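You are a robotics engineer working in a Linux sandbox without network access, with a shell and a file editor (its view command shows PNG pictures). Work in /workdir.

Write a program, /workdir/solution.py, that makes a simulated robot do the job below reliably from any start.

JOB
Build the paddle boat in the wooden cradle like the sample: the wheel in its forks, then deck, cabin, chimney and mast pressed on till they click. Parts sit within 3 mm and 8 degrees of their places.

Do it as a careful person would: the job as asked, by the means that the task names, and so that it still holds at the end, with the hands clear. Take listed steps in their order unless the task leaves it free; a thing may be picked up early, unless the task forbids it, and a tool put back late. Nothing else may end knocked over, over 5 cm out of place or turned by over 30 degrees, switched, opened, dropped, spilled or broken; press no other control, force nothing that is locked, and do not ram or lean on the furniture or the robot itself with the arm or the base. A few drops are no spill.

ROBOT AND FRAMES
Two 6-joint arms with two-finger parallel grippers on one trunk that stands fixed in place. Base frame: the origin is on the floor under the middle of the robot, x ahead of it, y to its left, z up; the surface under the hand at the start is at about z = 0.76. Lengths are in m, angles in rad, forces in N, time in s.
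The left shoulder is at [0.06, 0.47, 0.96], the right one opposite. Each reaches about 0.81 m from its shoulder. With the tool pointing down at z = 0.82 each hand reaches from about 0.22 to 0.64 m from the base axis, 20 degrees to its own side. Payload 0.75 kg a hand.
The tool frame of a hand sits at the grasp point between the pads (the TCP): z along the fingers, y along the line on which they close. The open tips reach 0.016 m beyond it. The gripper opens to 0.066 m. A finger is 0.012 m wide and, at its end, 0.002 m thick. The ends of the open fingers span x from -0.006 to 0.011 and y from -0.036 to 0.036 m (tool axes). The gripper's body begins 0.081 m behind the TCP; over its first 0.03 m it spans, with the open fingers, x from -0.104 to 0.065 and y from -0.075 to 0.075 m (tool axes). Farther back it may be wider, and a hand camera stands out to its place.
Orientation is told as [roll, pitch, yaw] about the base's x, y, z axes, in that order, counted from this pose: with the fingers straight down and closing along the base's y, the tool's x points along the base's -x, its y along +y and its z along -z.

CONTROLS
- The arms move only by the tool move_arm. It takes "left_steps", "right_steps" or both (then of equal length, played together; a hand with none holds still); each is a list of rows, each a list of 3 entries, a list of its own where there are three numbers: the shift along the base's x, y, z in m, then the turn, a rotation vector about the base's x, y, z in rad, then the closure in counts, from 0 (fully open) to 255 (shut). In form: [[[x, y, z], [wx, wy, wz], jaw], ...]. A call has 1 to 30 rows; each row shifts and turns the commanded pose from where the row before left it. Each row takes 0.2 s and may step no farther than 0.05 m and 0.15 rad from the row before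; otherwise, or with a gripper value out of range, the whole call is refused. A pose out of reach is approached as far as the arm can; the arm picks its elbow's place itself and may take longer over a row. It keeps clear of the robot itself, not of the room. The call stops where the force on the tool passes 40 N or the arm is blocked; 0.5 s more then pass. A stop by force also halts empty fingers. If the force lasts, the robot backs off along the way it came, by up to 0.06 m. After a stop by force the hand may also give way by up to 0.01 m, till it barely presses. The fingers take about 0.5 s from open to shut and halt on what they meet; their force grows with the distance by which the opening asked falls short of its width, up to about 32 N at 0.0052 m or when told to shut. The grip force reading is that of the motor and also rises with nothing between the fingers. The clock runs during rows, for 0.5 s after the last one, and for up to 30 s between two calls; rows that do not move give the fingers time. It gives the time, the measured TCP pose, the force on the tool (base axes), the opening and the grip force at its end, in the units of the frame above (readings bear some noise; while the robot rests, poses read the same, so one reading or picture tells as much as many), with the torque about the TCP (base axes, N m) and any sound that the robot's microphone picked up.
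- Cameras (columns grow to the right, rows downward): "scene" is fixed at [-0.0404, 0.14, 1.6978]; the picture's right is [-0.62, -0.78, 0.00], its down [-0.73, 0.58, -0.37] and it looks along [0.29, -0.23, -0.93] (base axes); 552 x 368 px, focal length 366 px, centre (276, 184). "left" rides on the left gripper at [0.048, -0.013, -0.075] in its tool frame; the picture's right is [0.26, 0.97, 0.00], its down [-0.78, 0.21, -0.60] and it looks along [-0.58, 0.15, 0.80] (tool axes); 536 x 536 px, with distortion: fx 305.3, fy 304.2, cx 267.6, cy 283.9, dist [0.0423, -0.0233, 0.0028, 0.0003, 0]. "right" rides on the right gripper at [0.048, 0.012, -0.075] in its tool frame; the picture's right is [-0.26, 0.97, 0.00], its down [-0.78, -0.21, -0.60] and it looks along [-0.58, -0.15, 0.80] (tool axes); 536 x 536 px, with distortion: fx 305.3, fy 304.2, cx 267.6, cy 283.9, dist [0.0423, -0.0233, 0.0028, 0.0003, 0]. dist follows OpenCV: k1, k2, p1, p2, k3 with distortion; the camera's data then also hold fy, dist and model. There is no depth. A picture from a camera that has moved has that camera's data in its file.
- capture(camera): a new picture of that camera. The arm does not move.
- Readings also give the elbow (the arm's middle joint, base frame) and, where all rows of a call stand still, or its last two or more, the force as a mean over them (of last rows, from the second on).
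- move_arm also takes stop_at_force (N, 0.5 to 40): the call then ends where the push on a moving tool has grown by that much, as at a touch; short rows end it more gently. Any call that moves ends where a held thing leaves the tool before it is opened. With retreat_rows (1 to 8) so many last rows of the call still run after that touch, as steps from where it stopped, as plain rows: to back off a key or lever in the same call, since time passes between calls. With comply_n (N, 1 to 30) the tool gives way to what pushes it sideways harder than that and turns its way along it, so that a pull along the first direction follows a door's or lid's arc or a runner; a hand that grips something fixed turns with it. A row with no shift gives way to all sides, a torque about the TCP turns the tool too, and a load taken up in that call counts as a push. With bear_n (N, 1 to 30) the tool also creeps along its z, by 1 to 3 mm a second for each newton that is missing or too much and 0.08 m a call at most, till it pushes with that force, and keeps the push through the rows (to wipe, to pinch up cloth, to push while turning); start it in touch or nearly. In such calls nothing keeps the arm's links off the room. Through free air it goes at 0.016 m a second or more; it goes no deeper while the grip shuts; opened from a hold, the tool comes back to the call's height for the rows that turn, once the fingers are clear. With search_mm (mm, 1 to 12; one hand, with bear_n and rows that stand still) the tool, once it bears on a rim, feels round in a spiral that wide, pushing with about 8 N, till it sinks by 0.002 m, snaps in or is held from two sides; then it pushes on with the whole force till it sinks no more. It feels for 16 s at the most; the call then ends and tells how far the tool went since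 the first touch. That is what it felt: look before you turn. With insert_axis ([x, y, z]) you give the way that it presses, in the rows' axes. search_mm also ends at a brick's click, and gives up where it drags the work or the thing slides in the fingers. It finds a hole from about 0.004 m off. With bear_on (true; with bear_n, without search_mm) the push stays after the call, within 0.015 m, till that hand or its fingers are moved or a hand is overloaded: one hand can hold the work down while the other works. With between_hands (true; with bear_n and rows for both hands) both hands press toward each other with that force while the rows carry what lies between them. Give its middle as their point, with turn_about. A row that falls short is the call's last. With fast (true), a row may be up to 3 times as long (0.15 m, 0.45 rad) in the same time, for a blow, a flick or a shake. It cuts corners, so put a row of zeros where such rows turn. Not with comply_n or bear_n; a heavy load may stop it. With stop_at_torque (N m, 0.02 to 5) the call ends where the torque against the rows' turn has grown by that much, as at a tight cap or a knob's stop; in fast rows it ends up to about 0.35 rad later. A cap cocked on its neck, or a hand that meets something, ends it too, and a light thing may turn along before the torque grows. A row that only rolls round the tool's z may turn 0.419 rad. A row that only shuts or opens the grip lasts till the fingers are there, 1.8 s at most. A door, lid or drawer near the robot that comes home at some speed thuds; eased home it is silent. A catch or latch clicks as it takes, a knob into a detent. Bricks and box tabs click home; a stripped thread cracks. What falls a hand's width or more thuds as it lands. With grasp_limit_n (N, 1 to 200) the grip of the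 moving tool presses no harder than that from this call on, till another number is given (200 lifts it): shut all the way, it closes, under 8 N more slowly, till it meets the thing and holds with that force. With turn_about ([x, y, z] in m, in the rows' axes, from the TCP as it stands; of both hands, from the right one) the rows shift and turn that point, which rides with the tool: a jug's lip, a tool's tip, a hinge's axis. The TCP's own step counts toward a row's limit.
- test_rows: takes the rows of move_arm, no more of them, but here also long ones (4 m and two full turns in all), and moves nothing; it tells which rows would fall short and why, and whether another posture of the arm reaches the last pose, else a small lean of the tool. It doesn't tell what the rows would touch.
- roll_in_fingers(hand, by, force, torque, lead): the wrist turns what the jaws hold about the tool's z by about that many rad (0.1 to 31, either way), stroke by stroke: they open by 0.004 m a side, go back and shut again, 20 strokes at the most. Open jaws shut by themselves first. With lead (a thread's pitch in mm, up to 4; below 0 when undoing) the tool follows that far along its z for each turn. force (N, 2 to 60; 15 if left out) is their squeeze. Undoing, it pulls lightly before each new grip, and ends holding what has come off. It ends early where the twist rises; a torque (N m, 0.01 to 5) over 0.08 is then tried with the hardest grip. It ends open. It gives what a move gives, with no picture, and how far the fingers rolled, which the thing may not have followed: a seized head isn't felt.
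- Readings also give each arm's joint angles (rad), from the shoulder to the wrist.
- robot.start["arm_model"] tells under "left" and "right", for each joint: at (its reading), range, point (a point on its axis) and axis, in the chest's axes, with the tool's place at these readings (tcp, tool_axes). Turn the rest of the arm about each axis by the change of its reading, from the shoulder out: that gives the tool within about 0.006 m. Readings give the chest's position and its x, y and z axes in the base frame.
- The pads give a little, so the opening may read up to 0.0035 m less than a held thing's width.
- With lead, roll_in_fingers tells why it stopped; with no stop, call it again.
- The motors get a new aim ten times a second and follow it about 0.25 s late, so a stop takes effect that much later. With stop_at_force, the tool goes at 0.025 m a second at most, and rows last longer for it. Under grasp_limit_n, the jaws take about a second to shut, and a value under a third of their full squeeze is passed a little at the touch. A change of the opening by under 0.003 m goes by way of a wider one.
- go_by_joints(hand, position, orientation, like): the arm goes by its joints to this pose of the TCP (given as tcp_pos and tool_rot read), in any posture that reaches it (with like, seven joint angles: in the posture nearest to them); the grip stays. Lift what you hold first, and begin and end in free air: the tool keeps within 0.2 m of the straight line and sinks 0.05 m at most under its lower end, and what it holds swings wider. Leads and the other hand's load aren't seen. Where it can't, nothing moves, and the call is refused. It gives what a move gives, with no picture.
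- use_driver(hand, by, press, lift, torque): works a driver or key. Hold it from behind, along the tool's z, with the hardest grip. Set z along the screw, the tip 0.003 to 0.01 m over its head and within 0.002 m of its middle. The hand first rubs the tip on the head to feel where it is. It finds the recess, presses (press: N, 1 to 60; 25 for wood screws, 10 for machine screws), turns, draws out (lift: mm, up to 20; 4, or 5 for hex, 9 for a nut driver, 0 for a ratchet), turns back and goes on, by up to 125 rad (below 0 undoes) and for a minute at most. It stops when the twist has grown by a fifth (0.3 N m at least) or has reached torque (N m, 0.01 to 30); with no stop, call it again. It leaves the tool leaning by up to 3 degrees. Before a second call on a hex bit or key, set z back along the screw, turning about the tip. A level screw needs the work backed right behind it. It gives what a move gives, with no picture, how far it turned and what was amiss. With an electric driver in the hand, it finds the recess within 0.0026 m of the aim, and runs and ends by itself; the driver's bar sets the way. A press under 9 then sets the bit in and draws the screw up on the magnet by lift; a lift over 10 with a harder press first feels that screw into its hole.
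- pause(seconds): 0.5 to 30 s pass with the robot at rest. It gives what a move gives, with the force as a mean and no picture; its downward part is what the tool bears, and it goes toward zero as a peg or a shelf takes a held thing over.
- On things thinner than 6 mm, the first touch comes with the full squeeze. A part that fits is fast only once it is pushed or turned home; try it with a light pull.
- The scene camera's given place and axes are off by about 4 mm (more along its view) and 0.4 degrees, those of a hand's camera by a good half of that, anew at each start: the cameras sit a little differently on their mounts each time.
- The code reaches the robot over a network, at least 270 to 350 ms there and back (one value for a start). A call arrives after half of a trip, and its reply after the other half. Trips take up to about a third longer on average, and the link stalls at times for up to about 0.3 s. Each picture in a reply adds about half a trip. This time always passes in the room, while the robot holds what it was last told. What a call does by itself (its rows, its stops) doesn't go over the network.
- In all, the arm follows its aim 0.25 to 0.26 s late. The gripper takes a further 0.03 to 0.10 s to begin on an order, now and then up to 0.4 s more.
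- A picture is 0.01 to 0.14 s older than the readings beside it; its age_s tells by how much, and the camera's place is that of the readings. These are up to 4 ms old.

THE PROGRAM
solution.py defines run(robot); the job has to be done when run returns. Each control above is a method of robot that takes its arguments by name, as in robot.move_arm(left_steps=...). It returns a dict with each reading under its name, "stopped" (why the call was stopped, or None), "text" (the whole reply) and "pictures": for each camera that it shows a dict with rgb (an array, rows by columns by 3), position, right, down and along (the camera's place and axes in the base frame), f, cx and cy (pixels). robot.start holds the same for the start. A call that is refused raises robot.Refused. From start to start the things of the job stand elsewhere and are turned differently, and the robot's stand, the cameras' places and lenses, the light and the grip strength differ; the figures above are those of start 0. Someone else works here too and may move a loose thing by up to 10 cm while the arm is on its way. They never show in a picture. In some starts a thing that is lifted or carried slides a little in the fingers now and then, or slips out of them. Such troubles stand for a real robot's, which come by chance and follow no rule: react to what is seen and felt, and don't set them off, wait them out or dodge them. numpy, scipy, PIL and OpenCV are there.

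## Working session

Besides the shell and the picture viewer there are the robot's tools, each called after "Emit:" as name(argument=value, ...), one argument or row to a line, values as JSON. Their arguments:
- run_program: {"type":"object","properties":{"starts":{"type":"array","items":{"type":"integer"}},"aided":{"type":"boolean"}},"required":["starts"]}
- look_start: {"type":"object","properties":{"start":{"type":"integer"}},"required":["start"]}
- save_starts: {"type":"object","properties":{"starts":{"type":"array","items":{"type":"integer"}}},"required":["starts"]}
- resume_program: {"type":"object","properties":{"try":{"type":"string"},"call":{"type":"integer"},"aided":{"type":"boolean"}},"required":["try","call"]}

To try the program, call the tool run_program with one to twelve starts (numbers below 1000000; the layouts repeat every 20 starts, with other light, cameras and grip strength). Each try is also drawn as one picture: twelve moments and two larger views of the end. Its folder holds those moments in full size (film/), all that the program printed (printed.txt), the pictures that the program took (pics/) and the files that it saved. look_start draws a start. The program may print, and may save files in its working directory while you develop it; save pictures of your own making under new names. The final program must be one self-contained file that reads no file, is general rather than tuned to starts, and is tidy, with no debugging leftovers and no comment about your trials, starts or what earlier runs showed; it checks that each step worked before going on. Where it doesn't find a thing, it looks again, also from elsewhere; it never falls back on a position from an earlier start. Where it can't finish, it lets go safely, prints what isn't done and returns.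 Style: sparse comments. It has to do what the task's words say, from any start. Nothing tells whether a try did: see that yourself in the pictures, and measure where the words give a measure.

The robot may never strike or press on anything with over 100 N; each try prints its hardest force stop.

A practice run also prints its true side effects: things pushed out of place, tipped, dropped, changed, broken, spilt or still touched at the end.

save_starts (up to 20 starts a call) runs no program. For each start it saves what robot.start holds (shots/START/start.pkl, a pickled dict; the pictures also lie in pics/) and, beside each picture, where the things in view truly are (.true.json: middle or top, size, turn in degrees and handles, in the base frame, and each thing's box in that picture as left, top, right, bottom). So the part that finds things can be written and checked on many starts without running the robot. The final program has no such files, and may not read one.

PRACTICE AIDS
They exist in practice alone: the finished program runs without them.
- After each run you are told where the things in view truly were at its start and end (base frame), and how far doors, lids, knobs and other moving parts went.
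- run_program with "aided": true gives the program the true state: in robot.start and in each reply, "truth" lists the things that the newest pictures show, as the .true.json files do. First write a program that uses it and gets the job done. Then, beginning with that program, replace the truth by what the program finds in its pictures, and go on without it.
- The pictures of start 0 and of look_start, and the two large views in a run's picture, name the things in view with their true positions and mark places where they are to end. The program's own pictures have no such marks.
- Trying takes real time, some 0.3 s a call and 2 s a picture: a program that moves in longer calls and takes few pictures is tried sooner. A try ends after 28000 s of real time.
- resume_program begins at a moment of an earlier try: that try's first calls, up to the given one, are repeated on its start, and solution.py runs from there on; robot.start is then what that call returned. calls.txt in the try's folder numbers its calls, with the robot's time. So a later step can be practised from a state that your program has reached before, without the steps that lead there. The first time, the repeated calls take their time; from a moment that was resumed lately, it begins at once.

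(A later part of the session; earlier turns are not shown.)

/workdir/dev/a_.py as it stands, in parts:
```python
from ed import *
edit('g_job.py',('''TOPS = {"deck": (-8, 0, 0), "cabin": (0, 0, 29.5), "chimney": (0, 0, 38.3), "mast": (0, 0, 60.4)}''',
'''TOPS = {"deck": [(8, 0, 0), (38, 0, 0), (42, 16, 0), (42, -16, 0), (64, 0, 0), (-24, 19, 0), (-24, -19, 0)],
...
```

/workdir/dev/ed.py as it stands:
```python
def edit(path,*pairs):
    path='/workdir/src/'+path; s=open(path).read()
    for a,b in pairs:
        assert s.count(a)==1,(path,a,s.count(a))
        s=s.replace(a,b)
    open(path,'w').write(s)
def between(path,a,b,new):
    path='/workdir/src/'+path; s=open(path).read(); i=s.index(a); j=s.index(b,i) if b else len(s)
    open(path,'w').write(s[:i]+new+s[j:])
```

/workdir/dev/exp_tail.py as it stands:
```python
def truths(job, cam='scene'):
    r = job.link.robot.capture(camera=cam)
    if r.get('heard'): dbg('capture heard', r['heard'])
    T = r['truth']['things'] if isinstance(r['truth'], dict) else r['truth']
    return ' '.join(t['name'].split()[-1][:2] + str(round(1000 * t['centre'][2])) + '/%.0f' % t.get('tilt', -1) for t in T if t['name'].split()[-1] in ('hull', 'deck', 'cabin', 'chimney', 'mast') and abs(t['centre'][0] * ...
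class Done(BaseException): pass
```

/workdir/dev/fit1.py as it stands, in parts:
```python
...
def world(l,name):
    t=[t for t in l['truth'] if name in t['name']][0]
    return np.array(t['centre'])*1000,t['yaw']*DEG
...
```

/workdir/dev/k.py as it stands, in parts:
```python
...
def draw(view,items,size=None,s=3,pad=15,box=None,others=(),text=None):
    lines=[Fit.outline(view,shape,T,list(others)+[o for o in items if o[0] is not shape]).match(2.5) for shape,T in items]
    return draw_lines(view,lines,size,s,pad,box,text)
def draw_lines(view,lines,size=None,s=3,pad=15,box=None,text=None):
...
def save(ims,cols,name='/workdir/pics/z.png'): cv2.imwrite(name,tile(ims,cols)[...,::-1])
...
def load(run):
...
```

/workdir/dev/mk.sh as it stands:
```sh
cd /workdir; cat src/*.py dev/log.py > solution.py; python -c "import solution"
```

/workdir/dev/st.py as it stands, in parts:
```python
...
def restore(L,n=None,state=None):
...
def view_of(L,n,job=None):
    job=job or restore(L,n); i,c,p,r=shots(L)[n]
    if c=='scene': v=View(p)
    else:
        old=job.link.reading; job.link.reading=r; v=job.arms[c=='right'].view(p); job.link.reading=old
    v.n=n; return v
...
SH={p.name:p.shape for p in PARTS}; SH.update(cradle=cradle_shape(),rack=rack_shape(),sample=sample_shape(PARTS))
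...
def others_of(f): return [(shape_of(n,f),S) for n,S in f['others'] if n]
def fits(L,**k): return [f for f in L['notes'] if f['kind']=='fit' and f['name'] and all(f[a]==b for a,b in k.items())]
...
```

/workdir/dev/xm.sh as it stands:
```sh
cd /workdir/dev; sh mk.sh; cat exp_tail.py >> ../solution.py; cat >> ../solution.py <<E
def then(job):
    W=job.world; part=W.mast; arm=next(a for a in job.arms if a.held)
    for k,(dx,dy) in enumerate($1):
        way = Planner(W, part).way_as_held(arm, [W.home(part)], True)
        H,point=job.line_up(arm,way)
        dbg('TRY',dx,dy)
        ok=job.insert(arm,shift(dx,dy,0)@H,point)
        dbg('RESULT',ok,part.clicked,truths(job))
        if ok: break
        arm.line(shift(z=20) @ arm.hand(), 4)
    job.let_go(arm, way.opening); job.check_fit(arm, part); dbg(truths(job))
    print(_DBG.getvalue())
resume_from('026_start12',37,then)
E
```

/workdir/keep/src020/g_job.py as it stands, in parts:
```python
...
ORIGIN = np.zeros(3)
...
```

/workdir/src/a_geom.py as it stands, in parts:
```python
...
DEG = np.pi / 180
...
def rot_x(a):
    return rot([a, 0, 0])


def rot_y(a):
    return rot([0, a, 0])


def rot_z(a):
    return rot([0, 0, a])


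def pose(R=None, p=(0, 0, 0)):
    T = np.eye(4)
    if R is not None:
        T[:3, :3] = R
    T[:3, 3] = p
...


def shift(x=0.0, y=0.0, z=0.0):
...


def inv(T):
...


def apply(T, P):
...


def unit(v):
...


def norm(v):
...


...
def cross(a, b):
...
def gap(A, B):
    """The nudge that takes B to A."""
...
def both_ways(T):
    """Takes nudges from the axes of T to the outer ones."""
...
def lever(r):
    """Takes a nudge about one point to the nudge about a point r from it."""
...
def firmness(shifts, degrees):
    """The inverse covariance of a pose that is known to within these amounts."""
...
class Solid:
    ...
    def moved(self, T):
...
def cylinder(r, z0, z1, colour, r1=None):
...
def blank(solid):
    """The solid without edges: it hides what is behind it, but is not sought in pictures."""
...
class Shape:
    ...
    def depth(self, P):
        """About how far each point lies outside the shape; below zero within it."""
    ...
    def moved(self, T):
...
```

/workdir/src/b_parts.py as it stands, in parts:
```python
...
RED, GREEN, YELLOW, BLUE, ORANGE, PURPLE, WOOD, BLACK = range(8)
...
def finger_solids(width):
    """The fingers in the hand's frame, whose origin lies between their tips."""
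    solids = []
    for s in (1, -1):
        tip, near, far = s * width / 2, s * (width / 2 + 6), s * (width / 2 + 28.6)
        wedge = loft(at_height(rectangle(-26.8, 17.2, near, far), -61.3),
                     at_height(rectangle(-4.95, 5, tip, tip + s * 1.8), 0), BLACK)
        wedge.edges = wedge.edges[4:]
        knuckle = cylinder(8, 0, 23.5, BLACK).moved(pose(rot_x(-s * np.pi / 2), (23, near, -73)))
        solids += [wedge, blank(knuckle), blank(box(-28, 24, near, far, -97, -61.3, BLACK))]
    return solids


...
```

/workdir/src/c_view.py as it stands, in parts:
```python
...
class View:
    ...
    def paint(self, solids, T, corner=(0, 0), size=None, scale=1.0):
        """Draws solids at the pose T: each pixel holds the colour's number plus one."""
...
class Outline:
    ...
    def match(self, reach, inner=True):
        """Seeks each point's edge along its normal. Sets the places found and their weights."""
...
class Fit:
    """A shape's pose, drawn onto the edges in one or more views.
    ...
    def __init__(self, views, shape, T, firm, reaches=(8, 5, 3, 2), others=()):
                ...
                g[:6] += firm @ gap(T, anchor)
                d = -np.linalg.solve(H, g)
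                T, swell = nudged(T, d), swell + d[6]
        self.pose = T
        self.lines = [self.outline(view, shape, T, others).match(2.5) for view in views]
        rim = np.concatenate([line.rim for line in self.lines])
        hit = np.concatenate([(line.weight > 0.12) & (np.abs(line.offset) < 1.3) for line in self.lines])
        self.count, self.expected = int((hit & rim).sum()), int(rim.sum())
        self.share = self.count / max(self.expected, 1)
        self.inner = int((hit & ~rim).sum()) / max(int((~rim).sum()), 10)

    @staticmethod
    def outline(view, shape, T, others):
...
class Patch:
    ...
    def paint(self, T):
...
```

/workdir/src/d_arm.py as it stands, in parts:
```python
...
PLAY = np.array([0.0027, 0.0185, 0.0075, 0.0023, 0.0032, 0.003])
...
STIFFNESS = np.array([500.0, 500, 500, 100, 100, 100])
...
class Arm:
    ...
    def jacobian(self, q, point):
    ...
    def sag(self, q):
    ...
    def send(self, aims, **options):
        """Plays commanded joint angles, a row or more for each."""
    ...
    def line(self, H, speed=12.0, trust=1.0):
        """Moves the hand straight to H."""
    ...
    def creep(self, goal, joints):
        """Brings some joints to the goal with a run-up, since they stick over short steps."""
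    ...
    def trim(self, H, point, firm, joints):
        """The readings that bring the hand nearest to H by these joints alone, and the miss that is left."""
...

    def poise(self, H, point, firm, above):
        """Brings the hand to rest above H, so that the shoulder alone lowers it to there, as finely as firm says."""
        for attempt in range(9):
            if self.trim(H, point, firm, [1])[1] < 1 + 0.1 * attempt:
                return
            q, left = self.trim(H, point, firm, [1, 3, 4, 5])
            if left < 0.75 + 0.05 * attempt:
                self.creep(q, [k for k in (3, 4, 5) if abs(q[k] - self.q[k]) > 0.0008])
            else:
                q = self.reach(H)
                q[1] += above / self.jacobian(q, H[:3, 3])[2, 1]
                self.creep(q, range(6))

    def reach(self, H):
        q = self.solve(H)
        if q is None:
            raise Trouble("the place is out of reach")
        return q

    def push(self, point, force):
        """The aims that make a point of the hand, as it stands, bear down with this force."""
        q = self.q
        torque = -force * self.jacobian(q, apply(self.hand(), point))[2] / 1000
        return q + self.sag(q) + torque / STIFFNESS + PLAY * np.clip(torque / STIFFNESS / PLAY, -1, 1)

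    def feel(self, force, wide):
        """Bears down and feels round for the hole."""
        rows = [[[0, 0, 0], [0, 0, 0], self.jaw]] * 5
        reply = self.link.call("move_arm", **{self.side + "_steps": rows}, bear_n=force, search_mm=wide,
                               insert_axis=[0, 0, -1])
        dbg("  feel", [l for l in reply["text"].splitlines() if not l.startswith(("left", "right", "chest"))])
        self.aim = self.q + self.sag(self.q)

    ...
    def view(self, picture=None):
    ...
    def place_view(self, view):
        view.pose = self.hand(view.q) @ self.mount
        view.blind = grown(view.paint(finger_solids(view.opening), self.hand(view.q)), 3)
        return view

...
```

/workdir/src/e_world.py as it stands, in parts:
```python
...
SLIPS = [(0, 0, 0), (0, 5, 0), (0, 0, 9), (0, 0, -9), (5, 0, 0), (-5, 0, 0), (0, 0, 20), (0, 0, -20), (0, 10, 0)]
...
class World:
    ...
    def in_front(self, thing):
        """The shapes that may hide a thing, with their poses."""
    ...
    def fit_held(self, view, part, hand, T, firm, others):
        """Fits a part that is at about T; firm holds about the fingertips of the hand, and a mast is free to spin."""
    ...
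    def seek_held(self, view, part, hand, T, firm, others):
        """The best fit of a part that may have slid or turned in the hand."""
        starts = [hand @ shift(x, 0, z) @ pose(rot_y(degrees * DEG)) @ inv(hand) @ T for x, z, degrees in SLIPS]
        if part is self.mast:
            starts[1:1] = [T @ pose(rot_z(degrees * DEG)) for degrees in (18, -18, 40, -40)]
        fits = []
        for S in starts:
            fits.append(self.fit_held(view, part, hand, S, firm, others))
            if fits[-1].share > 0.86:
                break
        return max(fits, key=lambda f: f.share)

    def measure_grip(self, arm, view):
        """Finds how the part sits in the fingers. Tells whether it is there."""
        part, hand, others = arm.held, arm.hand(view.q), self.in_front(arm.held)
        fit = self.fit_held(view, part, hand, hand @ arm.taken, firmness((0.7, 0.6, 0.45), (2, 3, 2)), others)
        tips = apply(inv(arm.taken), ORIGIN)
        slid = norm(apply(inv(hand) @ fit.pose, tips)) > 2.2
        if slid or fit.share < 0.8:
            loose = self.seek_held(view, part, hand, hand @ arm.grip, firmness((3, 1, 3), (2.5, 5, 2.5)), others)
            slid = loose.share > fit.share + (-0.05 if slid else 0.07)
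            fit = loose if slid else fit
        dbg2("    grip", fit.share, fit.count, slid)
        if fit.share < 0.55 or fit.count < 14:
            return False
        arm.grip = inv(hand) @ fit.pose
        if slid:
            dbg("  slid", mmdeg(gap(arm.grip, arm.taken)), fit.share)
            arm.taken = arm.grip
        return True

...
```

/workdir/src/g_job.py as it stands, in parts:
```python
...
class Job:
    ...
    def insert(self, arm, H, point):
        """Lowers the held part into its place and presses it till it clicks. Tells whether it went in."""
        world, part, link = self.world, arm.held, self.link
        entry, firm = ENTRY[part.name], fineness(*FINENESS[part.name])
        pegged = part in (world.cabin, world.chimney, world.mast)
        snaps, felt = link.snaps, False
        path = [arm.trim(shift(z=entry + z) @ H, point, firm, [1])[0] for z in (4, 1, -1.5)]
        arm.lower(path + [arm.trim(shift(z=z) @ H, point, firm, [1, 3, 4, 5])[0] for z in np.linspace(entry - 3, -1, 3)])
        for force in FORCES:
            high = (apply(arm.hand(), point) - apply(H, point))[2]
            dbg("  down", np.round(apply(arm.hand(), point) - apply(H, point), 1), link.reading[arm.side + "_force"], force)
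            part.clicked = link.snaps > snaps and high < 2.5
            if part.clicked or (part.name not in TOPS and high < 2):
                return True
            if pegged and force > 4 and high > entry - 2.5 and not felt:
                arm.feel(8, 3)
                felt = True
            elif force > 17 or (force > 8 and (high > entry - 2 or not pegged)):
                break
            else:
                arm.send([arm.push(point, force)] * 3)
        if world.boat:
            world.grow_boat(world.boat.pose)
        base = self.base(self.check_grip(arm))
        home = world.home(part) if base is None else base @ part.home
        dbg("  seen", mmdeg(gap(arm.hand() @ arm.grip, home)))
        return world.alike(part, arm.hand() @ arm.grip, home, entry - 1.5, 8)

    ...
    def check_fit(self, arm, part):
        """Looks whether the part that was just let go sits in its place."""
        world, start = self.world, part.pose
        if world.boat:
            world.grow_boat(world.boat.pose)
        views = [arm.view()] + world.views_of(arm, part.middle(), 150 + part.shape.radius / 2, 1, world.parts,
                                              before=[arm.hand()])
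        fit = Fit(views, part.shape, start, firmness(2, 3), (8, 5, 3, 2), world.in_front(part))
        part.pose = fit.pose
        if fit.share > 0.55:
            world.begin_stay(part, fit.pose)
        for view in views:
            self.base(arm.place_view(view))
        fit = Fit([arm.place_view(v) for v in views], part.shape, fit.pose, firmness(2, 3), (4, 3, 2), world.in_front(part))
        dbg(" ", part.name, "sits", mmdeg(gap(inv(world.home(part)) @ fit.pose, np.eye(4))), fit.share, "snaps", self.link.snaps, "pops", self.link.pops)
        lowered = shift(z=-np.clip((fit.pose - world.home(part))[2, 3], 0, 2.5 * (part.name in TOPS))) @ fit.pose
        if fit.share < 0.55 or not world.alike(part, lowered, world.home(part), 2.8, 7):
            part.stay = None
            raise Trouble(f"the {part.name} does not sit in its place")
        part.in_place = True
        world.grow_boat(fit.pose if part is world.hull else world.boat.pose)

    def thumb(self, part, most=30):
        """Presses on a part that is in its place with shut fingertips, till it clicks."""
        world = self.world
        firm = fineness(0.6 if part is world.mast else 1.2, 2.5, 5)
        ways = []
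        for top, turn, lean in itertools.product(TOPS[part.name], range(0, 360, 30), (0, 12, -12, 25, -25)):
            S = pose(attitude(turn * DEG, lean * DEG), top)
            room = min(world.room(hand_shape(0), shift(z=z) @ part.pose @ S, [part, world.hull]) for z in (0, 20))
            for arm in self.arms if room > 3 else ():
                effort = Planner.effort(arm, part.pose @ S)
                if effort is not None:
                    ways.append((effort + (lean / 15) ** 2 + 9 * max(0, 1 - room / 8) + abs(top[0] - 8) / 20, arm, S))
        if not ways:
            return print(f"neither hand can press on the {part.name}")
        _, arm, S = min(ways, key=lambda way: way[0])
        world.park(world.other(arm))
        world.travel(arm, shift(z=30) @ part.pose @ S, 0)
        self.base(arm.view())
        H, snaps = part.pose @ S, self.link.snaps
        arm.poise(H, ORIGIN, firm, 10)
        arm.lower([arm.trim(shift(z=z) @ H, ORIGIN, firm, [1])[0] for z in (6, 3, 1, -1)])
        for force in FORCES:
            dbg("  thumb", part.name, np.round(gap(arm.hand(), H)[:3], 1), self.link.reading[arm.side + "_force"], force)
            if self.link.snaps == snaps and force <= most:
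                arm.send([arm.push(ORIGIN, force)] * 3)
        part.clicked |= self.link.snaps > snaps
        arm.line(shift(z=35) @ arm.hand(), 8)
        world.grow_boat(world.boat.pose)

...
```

View /workdir/pics/z.png

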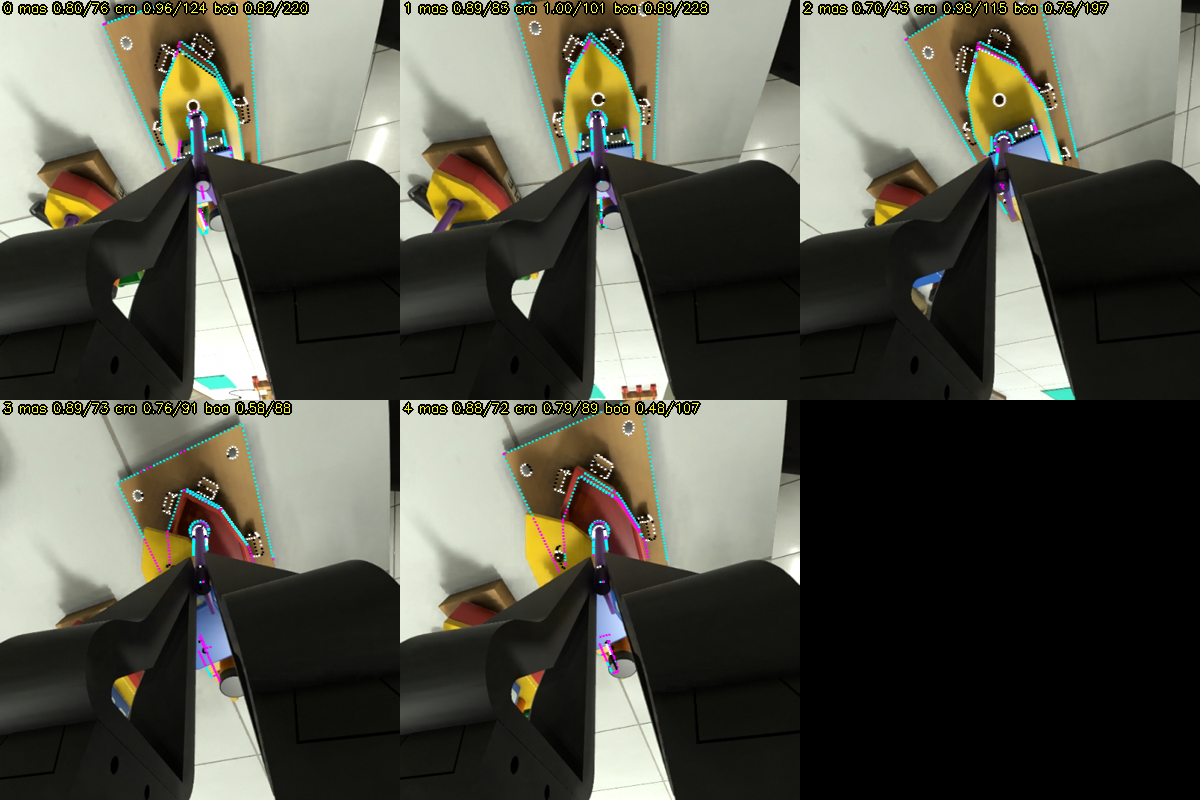

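```bash
cd /workdir/dev; cat > t8.py <<'E'
from st import *
ims=[]
for run,pics in (('026_start12',(8,9,10)),('027_start12',(0,1))):
    L=load(run)
    for n in pics:
        fs=[f for f in fits(L,name='mast') if f['views'][0][0]==n]
        f=max(fs,key=lambda f:f['share']); v=view_of(L,n); v.pose=f['views'][0][1]
        hand=v.arm.hand(v.q)
        for g in fs: G=inv(hand)@g['pose']; print(run,n,round(g['share'],2),g['count'],np.round(apply(G,[0,0,48]),1),np.round(G[:3,2]/DEG,1),np.round(G[1,0]/DEG,1))
        box=(235,110,325,320)
        ims.append(draw_lines(v,[Fit.outline(v,SH['mast'],f['pose'],others_of(f)).match(2.5)],800,box=box,text=str(n)))
save(ims,5)
E
python t8.py
```

```text
Traceback (most recent call last):
  File "/workdir/dev/t8.py", line 4, in <module>
    L=load(run)
  File "/workdir/dev/k.py", line 35, in load
    assert len(files)==len(caps),(len(files),len(caps))
           ^^^^^^^^^^^^^^^^^^^^^
AssertionError: (16, 15)
```

View /workdir/pics/z.png

```text
The path /workdir/pics/z.png does not exist. Please provide a valid path.
```

```bash
cd /workdir/dev; ls ../runs/026_start12/pics | grep png | tr '\n' ' '; python - <<'E'
from ed import *
s=open('k.py').read()
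s=s.replace("    assert len(files)==len(caps),(len(files),len(caps))\n","    if len(files)>len(caps): files=[f for f in files if True][len(files)-len(caps):] if all(c in f for f,(c,_) in zip(files[len(files)-len(caps):],caps)) else files[:len(caps)]\n")
open('k.py','w').write(s)
E
python t8.py
```

```text
285_right.png 287_right.png 289_right.png 292_left.png 294_left.png 302_left.png 305_left.png 307_right.png 309_right.png 316_right.png 318_right.png 326_right.png 328_scene.png 329_right.png 331_scene.png 333_right.png 026_start12 8 0.96 85 [ 0.6  0.6 -0.4] [ -9.8   0.4 -56.5] 1.9
026_start12 9 0.92 85 [ 1.3  0.3 -0.3] [ -8.7   0.1 -56.6] 0.6
026_start12 10 0.9 83 [ 1.3  0.3 -0.4] [ -8.7   0.2 -56.6] 0.5
027_start12 0 0.8 76 [ 1.   0.5 -0.2] [ -6.6   0.4 -56.9] 6.9
027_start12 1 0.8 79 [ 1.1  0.5 -0.2] [ -6.4   0.5 -56.9] 7.3
027_start12 1 0.76 90 [ 3.1  0.9 -0.9] [ -4.1   1.  -57.1] 10.9
027_start12 1 0.89 83 [ 3.1  0.9 -0.9] [ -4.1   1.  -57.1] -9.2
```

View /workdir/pics/z.png

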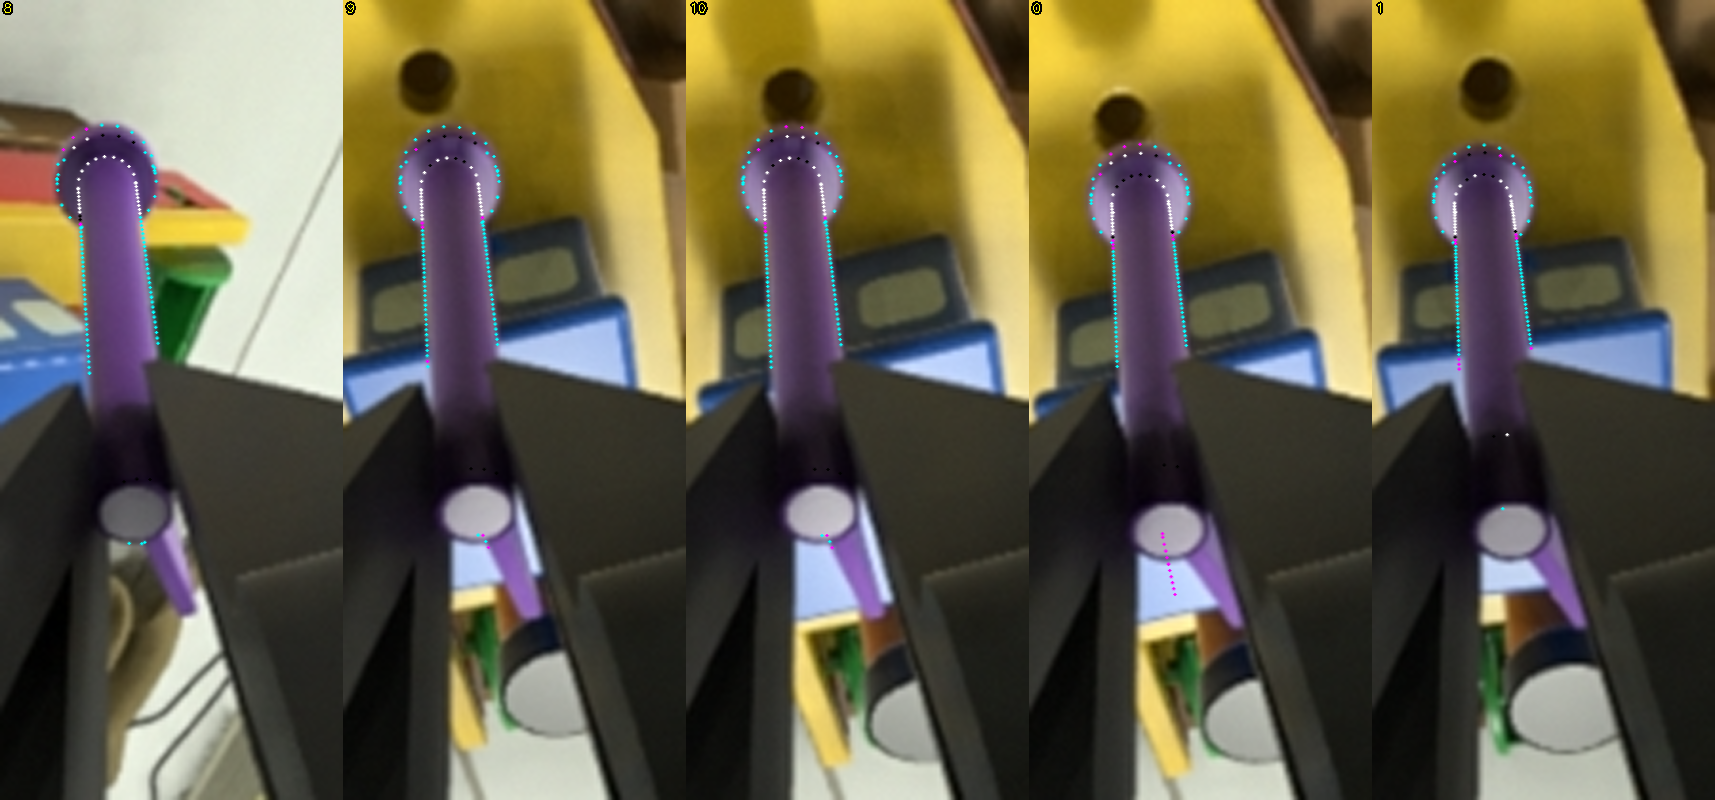

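```bash
cd /workdir/dev; cat > t8.py <<'E'
from st import *
ims=[]
for run,pics in (('026_start12',(4,8)),('020_start8',(63,72)),('020_start7',(72,))):
    L=load(run)
    for n in pics:
        v=view_of(L,n); im=cv2.resize(np.clip(v.raw.astype(float)**.7*5.3,0,255).astype(np.uint8)[170:400,200:360],None,fx=2.3,fy=2.3,interpolation=cv2.INTER_CUBIC)
        for s,c in zip(finger_solids(v.opening),[(255,0,0),(0,255,0),(0,255,255)]*2):
            m=v.paint([s],v.arm.hand(v.q),(200,170),im.shape[:2],2.3)
            cs,_=cv2.findContours(m,cv2.RETR_LIST,cv2.CHAIN_APPROX_NONE); cv2.drawContours(im,cs,-1,c,1)
        print(v.arm.side,v.opening)
        ims.append(im)
save(ims,5)
E
python t8.py
```

```text
left 5.6
right 5.5
right 16.0
right 21.7
right 21.8
```

View /workdir/pics/z.png

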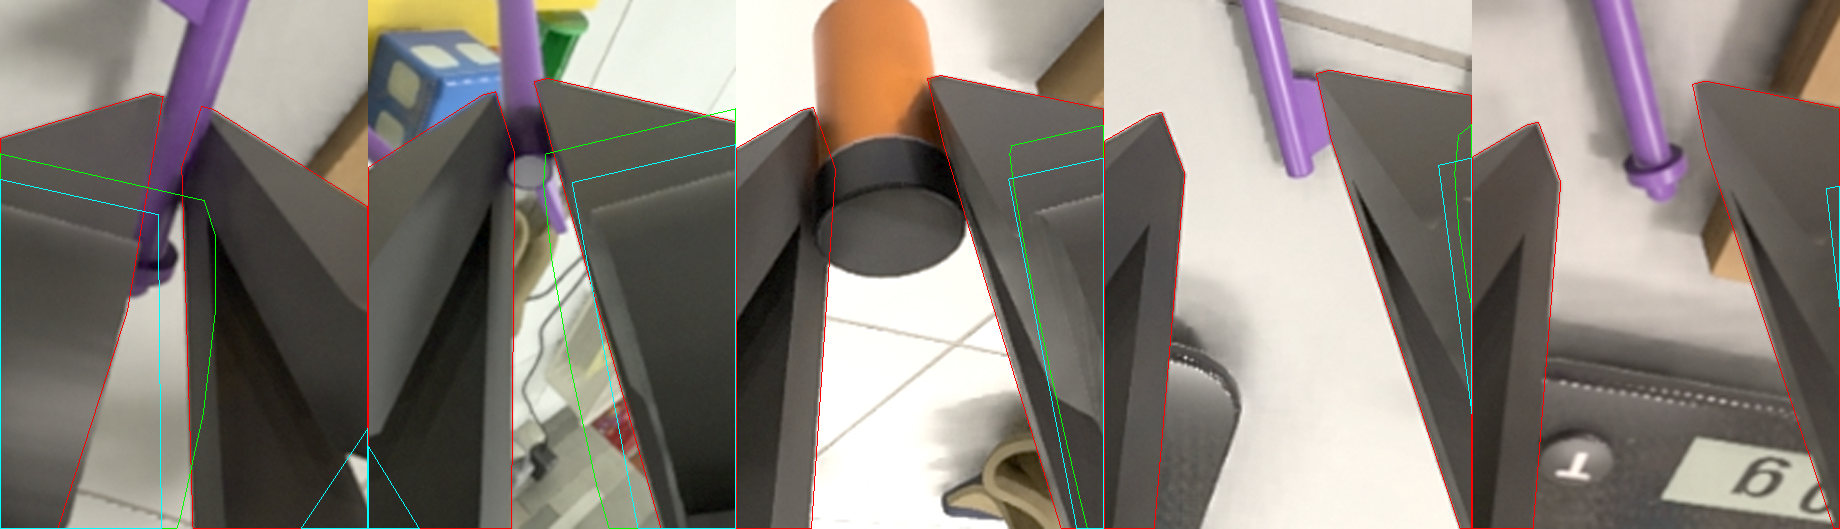

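```bash
cd /workdir/dev; cat > e1.py <<'E'
from ed import *
edit('b_parts.py',("""        knuckle = cylinder(8, 0, 23.5, BLACK).moved(pose(rot_x(-s * np.pi / 2), (23, near, -73)))
        solids += [wedge, blank(knuckle), blank(box(-28, 24, near, far, -97, -61.3, BLACK))]
""","""        knuckle = cylinder(8, 2.8, 23.5, BLACK).moved(pose(rot_x(-s * np.pi / 2), (23, near, -73)))
        solids += [wedge, blank(knuckle), blank(box(-28, 24, near + 2.5 * s, far, -97, -61.3, BLACK))]
"""))
edit('d_arm.py',("self.hand(view.q)), 3)","self.hand(view.q)), 2)"))
between('d_arm.py',"    def poise(","    def reach(",'''    def poise(self, H, point, firm, above):
        """Brings the hand to rest above H, so that the shoulder alone lowers it to there, as finely as firm says."""
        P = shift(*point)
        off = gap(H @ P, self.hand() @ P)
        if norm(off[:2]) > 7 or norm(off[3:]) > 4 * DEG:
            self.line(shift(z=max(-off[2], above + 5)) @ H, 6)
        for attempt in range(9):
            if self.trim(H, point, firm, [1])[1] < 1 + 0.1 * attempt:
                return
            q, left = self.trim(H, point, firm, [1, 3, 4, 5])
            high = gap(self.hand(np.where(np.arange(6) == 1, self.q, q)) @ P, H @ P)[2]
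            if left < 0.75 + 0.05 * attempt and high > 0.6 * above:
                self.creep(q, [k for k in (3, 4, 5) if abs(q[k] - self.q[k]) > 0.0008])
            else:
                q = self.reach(H)
                q[1] += above / self.jacobian(q, H[:3, 3])[2, 1]
                self.creep(q, range(6))

''')
E
python e1.py; cat > t8.py <<'E'
from st import *
ims=[]
for run,pics in (('026_start12',(8,9,10)),('027_start12',(0,1))):
    L=load(run)
    for n in pics:
        job=restore(L,n); v=view_of(L,n,job); a=v.arm
        if n in(8,0): pass
        else: a.taken,a.grip=tk,gr
        job.world.measure_grip(a,v); tk,gr=a.taken,a.grip; G=gr
        print(run,n,np.round(apply(G,[0,0,48]),1),np.round(G[:3,2]/DEG,1),np.round(G[1,0]/DEG,1))
        ims.append(draw(v,[(SH['mast'],a.hand(v.q)@G)],800,box=(235,110,325,320),text=str(n)))
save(ims,5)
E
DBG=2 python t8.py
```

```text
    grip 0.91 115 False
026_start12 8 [ 0.6  0.6 -0.4] [ -9.8   0.3 -56.4] 0.9
    grip 0.87 113 False
026_start12 9 [ 1.2  0.2 -0.4] [ -8.9   0.  -56.6] -0.2
    grip 0.88 114 False
026_start12 10 [ 1.2  0.3 -0.4] [ -8.8   0.2 -56.6] 0.1
    grip 0.84 91 False
027_start12 0 [ 0.8  0.4 -0.3] [ -7.    0.3 -56.9] -4.1
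    grip 0.84 90 False
027_start12 1 [ 0.9  0.4 -0.3] [ -6.7   0.3 -56.9] -4.0
```

View /workdir/pics/z.png

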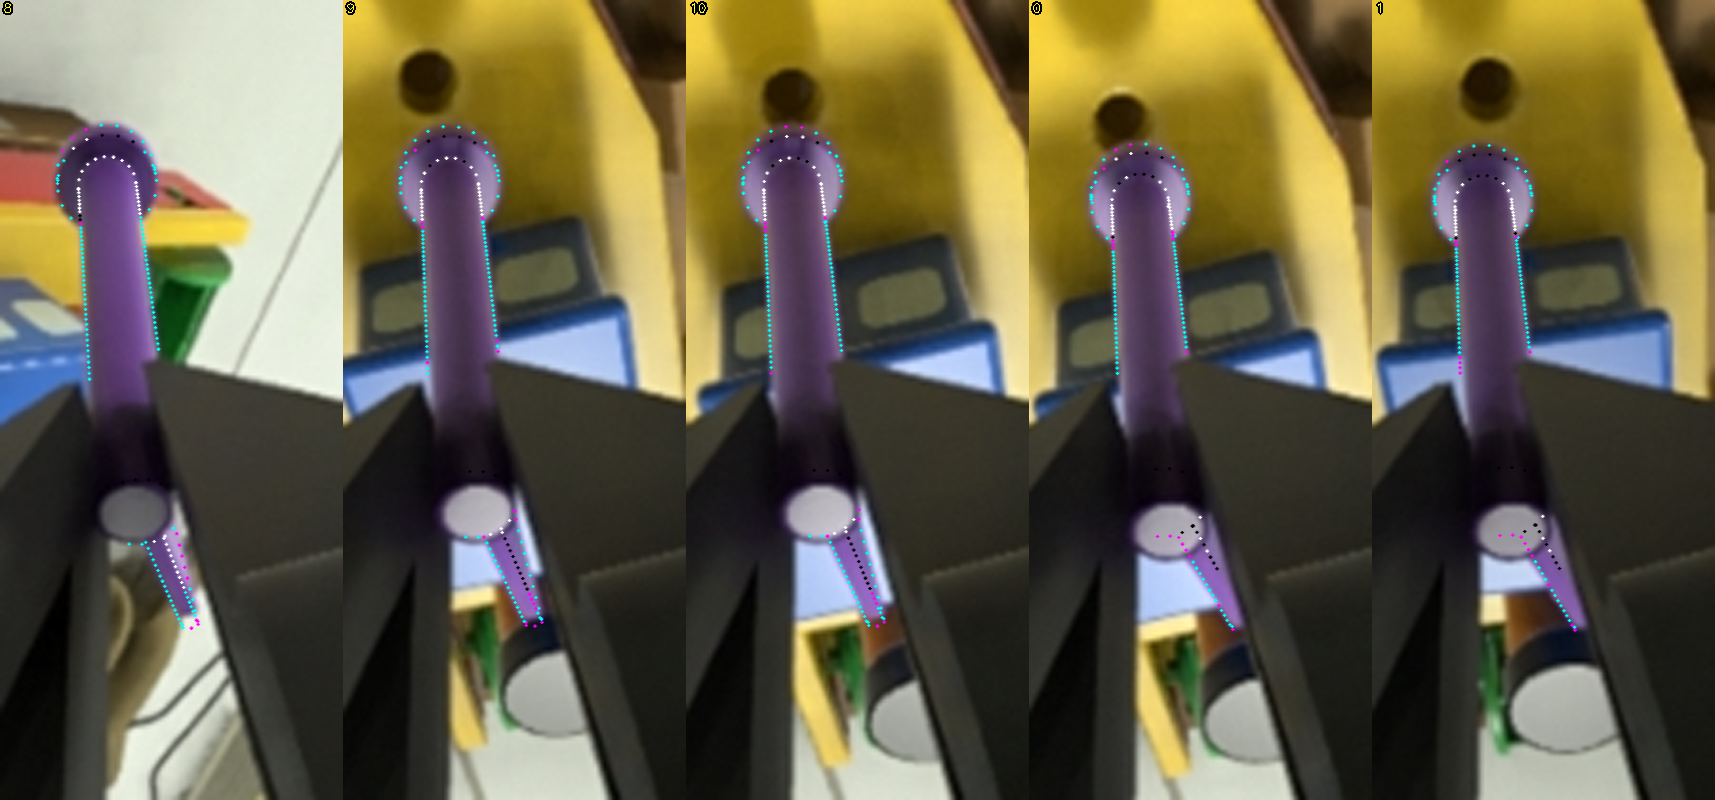

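```bash
cd /workdir/dev; sh xm.sh "[(-2.5,0),(0,2.5),(0,0)]"
```

```text
(no output)
```

Emit:
resume_program(
  try="026_start12",
  call=283,
  aided=true,
)

```text
start 12: the program ran to its end; ended at 607 s after 17 calls; force stops 0; side effects: none; picture: runs/028_start12/film.png
truly, at the start (base frame, m): red hull middle [0.366, 0.369, 0.774], turned 59.0 degrees; green paddle wheel middle [0.418, 0.155, 0.779], turned -100.0 degrees; yellow deck middle [0.323, -0.216, 0.766], turned -95.0 degrees; blue cabin middle [0.419, -0.281, 0.778], turned -9.0 degrees; orange chimney middle [0.401, -0.119, 0.782], turned 38.0 degrees; purple mast middle [0.283, -0.044, 0.764], turned -166.0 degrees; glued sample boat middle [0.502, 0.076, 0.817], turned -90.0 degrees; kitchen scale tare button middle [0.519, -0.255, 0.779], slid to -0.0 (shut 0.0, open 0.002); marker pen middle [0.555, 0.1, 0.769], turned -78.0 degrees; kitchen scale middle [0.605, -0.2, 0.769], turned -90.0 degrees; olive towel middle [0.695, 0.199, 0.781]
truly, at the end (base frame, m): red hull middle [0.375, 0.015, 0.784], turned -91.0 degrees; green paddle wheel middle [0.374, 0.078, 0.791], turned -90.0 degrees; yellow deck middle [0.374, 0.015, 0.797], turned -91.0 degrees; blue cabin middle [0.374, 0.004, 0.816], turned 88.0 degrees; orange chimney middle [0.375, 0.04, 0.82], turned 36.0 degrees; purple mast middle [0.373, -0.024, 0.831], turned 91.0 degrees; glued sample boat middle [0.502, 0.076, 0.817], turned -90.0 degrees; marker pen middle [0.555, 0.1, 0.769], turned -78.0 degrees; kitchen scale tare button middle [0.519, -0.255, 0.779], slid to -0.0 (shut 0.0, open 0.002); kitchen scale middle [0.605, -0.2, 0.769], turned -90.0 degrees; sealer timer middle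 [0.727, -0.117, 0.79], turned to -51.4 degrees (shut -120.0, open 120.0); olive towel middle [0.695, 0.199, 0.781]
truly, parts that move: kitchen scale tare button slides from 0 (shut) to 2 (open) mm: -0 at the start, -0 to -0 on the way, -0 at the end; sealer timer turns from -120 (shut) to 120 (open) degrees: -51.4 at the start, -51.4 to -51.4 on the way, -51.4 at the end
[2/1]   grip changed [-1.9 -0.   0.3 -0.4 -1.7 -4.6]
[2/1]   look 12.94
[6/2]   look 1.07
[6/2] TRY -2.5 0
[7/2]   heard snap
[7/2]   down [0.7 0.4 2.5] [-3.2, -5.7, 2.6] 4
[8/2]   down [ 0.8 -1.1  3. ] [3.0, 2.6, 1.9] 8
[9/2]   down [ 0.7 -1.1  2.7] [0.4, -0.4, 1.7] 12
[10/2]   down [ 0.3 -2.9  1.9] [2.8, 2.4, 5.8] 17
[11/3] RESULT True True hu784/0 de798/0 ca817/0 ch821/0 ma831/1
[16/5]   mast sits [-0.3 -0.6 -0.1 -0.1  0.   1.9] 0.92 snaps 4 pops 0
[17/6] hu784/0 de797/0 ca816/0 ch820/0 ma831/0

calls 17 pictures 6 real 23 cpu 3
```

```bash
cd /workdir/dev; cat > e1.py <<'E'
from ed import *
between('d_arm.py',"    def push(","    def feel(",'''    def push(self, q, point, force):
        """Makes a point of the hand, which was in touch at the readings q, bear down with about this force."""
        torque = -force * self.jacobian(q, apply(self.hand(q), point))[2] / 1000
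        self.send([q + self.sag(q) + torque / STIFFNESS + PLAY * np.clip(torque / STIFFNESS / PLAY, -1, 1)] * 3)

''')
edit('g_job.py',("np.linspace(entry - 3, -1, 3)])\n","np.linspace(entry - 3, -1, 3)])\n        touch = arm.q\n"),
("and high < 2.5\n","and high < entry - 1.8\n"),
("                felt = True\n","                touch, felt = arm.q, True\n"),
("arm.send([arm.push(point, force)] * 3)","arm.push(touch, point, force)"),
("for z in (6, 3, 1, -1)])\n","for z in (6, 3, 1, -1)])\n        touch = arm.q\n"),
("arm.send([arm.push(ORIGIN, force)] * 3)","arm.push(touch, ORIGIN, force)"))
E
python e1.py; sh xm.sh "[(0,3.5),(3.5,0),(0,0)]"
```

```text
(no output)
```

Emit:
resume_program(
  try="026_start12",
  call=283,
  aided=true,
)

```text
start 12: the program ran to its end; ended at 678 s after 53 calls; force stops 0; side effects: none; picture: runs/029_start12/film.png
truly, at the start (base frame, m): red hull middle [0.366, 0.369, 0.774], turned 59.0 degrees; green paddle wheel middle [0.418, 0.155, 0.779], turned -100.0 degrees; yellow deck middle [0.323, -0.216, 0.766], turned -95.0 degrees; blue cabin middle [0.419, -0.281, 0.778], turned -9.0 degrees; orange chimney middle [0.401, -0.119, 0.782], turned 38.0 degrees; purple mast middle [0.283, -0.044, 0.764], turned -166.0 degrees; glued sample boat middle [0.502, 0.076, 0.817], turned -90.0 degrees; kitchen scale tare button middle [0.519, -0.255, 0.779], slid to -0.0 (shut 0.0, open 0.002); marker pen middle [0.555, 0.1, 0.769], turned -78.0 degrees; kitchen scale middle [0.605, -0.2, 0.769], turned -90.0 degrees; olive towel middle [0.695, 0.199, 0.781]
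truly, at the end (base frame, m): red hull middle [0.374, 0.015, 0.784], turned -90.0 degrees; green paddle wheel middle [0.373, 0.078, 0.791], turned -90.0 degrees; yellow deck middle [0.374, 0.015, 0.799], turned -90.0 degrees; blue cabin middle [0.374, 0.005, 0.818], turned 89.0 degrees; orange chimney middle [0.374, 0.041, 0.822], turned 37.0 degrees; purple mast middle [0.381, -0.025, 0.833], turned 50.0 degrees; glued sample boat middle [0.502, 0.076, 0.817], turned -90.0 degrees; marker pen middle [0.555, 0.1, 0.769], turned -78.0 degrees; kitchen scale tare button middle [0.519, -0.255, 0.779], slid to -0.0 (shut 0.0, open 0.002); kitchen scale middle [0.605, -0.2, 0.769], turned -90.0 degrees; sealer timer middle [0.727, -0.117, 0.79], turned to -51.4 degrees (shut -120.0, open 120.0); olive towel middle [0.695, 0.199, 0.781]
truly, parts that move: kitchen scale tare button slides from 0 (shut) to 2 (open) mm: -0 at the start, -0 to -0 on the way, -0 at the end; sealer timer turns from -120 (shut) to 120 (open) degrees: -51.4 at the start, -51.4 to -51.4 on the way, -51.4 at the end
[2/1]   grip changed [-1.9 -0.   0.3 -0.4 -1.7 -4.6]
[2/1]   look 13.16
[13/2]   slid [-2.7  0.  -0.2 -0.3 -0.7 -4.8] 0.84
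[13/2]   grip changed [ 0.2  0.1 -0.6 -0.1  2.6 -0.6]
[13/2]   look 4.58
[17/3]   slid [ -0.7  -0.2   2.1  -6.9   1.3 -41.1] 0.87
[17/3]   grip changed [ -0.7  -0.2   2.1  -6.9   1.3 -41.1]
[17/3]   look 17.19
[25/4]   grip changed [ 0.6  0.3  0.1 -0.5 -0.   2.9]
[25/4]   look 2.68
[35/5]   look 4.2
[45/5] TRY 0 3.5
[46/5]   heard snap
[46/5]   down [-0.2 -0.7  0.8] [-5.9, -8.8, 2.3] 4
[47/6] RESULT True True hu784/0 de798/0 ca817/0 ch821/0
[52/8]   mast sits [-0.6  0.1  0.3 -0.3  0.3  0.4] 0.65 snaps 4 pops 0
[53/9] hu784/0 de799/0 ca818/0 ch822/0

calls 53 pictures 9 real 69 cpu 5
```

```bash
cd /workdir/dev; cat > e1.py <<'E'
from ed import *
edit('c_view.py',("        self.share = self.count / max(self.expected, 1)\n","        self.share = self.count / max(self.expected, 1)\n        self.merit = self.count - 0.7 * (self.expected - self.count)\n"))
edit('e_world.py',("        return max(fits, key=lambda f: f.share)\n\n    def measure_grip","        return max(fits, key=lambda f: f.merit)\n\n    def measure_grip"),
("            slid = loose.share > fit.share + (-0.05 if slid else 0.07)\n","            slid = loose.merit > fit.merit + (-0.08 if slid else 0.12) * fit.expected\n"),
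("            if fits[-1].share > 0.86:\n","            if fits[-1].share > 0.86 and (part is not self.mast or len(fits) > 4):\n"))
edit('g_job.py',("""        fit = Fit(views, part.shape, start, firmness(2, 3), (8, 5, 3, 2), world.in_front(part))
""","""        starts = [start @ pose(rot_z(a * DEG)) for a in ((0, 12, -12, 25, -25, 40, -40) if part is world.mast else (0,))]
        fit = max((Fit(views, part.shape, T, firmness(2, 4), (8, 5, 3, 2), world.in_front(part)) for T in starts),
                  key=lambda f: f.merit)
"""))
E
python e1.py; cat > t8.py <<'E'
from st import *
ims=[]
for run,pics in (('029_start12',(0,1,2,3,4)),):
    L=load(run)
    for n in pics:
        job=restore(L,n); v=view_of(L,n,job); a=v.arm
        if n in(8,0): pass
        else: a.taken,a.grip=tk,gr
        job.world.measure_grip(a,v); tk,gr=a.taken,a.grip; G=gr
        print(run,n,np.round(apply(G,[0,0,48]),1),np.round(G[:3,2]/DEG,1),np.round(G[1,0]/DEG,1))
        ims.append(draw(v,[(SH['mast'],a.hand(v.q)@G)],600,box=(235,110,325,320),text=str(n)))
save(ims,5)
E
DBG=2 python t8.py
```

```text
    grip 0.85 92 False
029_start12 0 [ 0.8  0.4 -0.3] [ -7.    0.3 -56.9] -4.0
    grip 0.84 88 True
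  slid [-2.7  0.  -0.2 -0.3 -0.7 -4.8] 0.84
029_start12 1 [-1.2  0.5 -0.6] [ -9.5   0.4 -56.5] -4.6
    grip 0.89 93 True
  slid [-1.2 -0.3  3.2  0.3  1.5  0.8] 0.89
029_start12 2 [-3.6  0.4  2.8] [-11.    0.5 -56.2] -3.8
    grip 0.9 94 False
029_start12 3 [-2.7 -0.2  3. ] [-11.   -0.5 -56.2] -4.5
    grip 0.92 95 False
029_start12 4 [-3.4 -0.2  2.9] [-11.9  -0.2 -56. ] -4.6
```

View /workdir/pics/z.png

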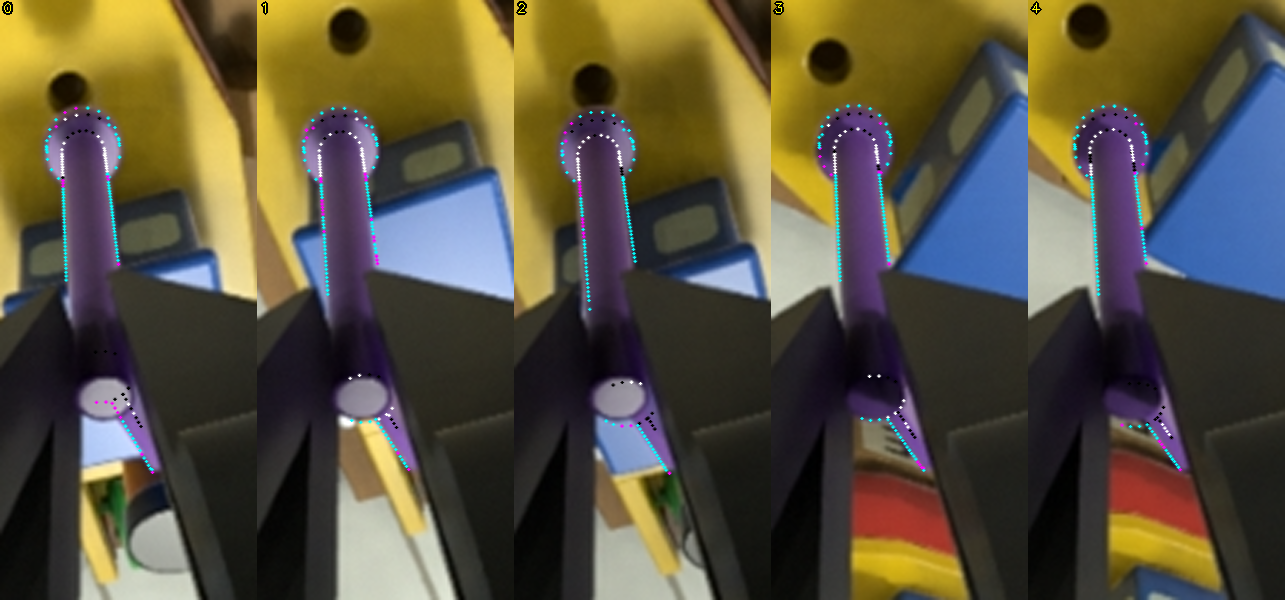

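```bash
cd /workdir/dev; cat > e1.py <<'E'
from ed import *
between('e_world.py',"    def fit_held(","    def measure_grip(",'''    def fit_held(self, view, part, hand, T, firm, others):
        """Fits a part that is at about T. firm holds about the hand's fingertips; one picture tells little of depth."""
        ray = np.r_[unit(apply(inv(hand), view.pose[:3, 3])), 0, 0, 0]
        to_part = lever(T[:3, 3] - hand[:3, 3]) @ both_ways(hand)
        spread = to_part @ np.linalg.inv(firm + np.outer(ray, ray) / 0.5 ** 2) @ to_part.T
        spread[3:, 3:] += (part is self.mast) * (12 * DEG) ** 2 * np.outer(T[:3, 2], T[:3, 2])
        return Fit([view], part.shape, T, np.linalg.inv(spread), (16, 11, 7, 5, 3, 2), others)

    def seek_held(self, view, part, hand, T, firm, others):
        """The best fit of a part that may have slid or turned in the hand."""
        across = unit(cross(apply(inv(hand), view.pose[:3, 3]), Y))
        starts = [hand @ pose(rot_y(degrees * DEG), mm * across) @ inv(hand) @ T for mm, degrees in SLIPS]
        if part is self.mast:
            starts[1:1] = [T @ pose(rot_z(degrees * DEG)) for degrees in (18, -18, 40, -40)]
        fits = []
        for S in starts:
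            fits.append(self.fit_held(view, part, hand, S, firm, others))
            if fits[-1].share > 0.86 and (part is not self.mast or len(fits) > 4):
                break
        return max(fits, key=lambda f: f.merit)

''')
between('e_world.py',"SLIPS = ","CELL = ","SLIPS = [(0, 0), (4, 0), (-4, 0), (0, 9), (0, -9), (9, 0), (-9, 0), (0, 20), (0, -20)]\n")
E
python e1.py; DBG=2 python t8.py; sh mk.sh
```

```text
    grip 0.85 92 False
029_start12 0 [ 0.8  0.4 -0.3] [ -7.    0.3 -56.9] -4.0
    grip 0.89 92 True
  slid [-2.6  0.1 -0.6 -0.4 -0.8 -5.3] 0.89
029_start12 1 [-0.9  0.5 -1. ] [ -9.3   0.3 -56.5] -5.0
    grip 0.82 83 False
029_start12 2 [-0.9  0.4 -1.1] [ -9.2   0.2 -56.6] -5.7
    grip 0.92 96 False
029_start12 3 [-0.7  0.4 -0.9] [ -9.3  -0.1 -56.5] -4.7
    grip 0.91 95 False
029_start12 4 [-0.8  0.5 -1. ] [ -9.5   0.1 -56.5] -4.4
```

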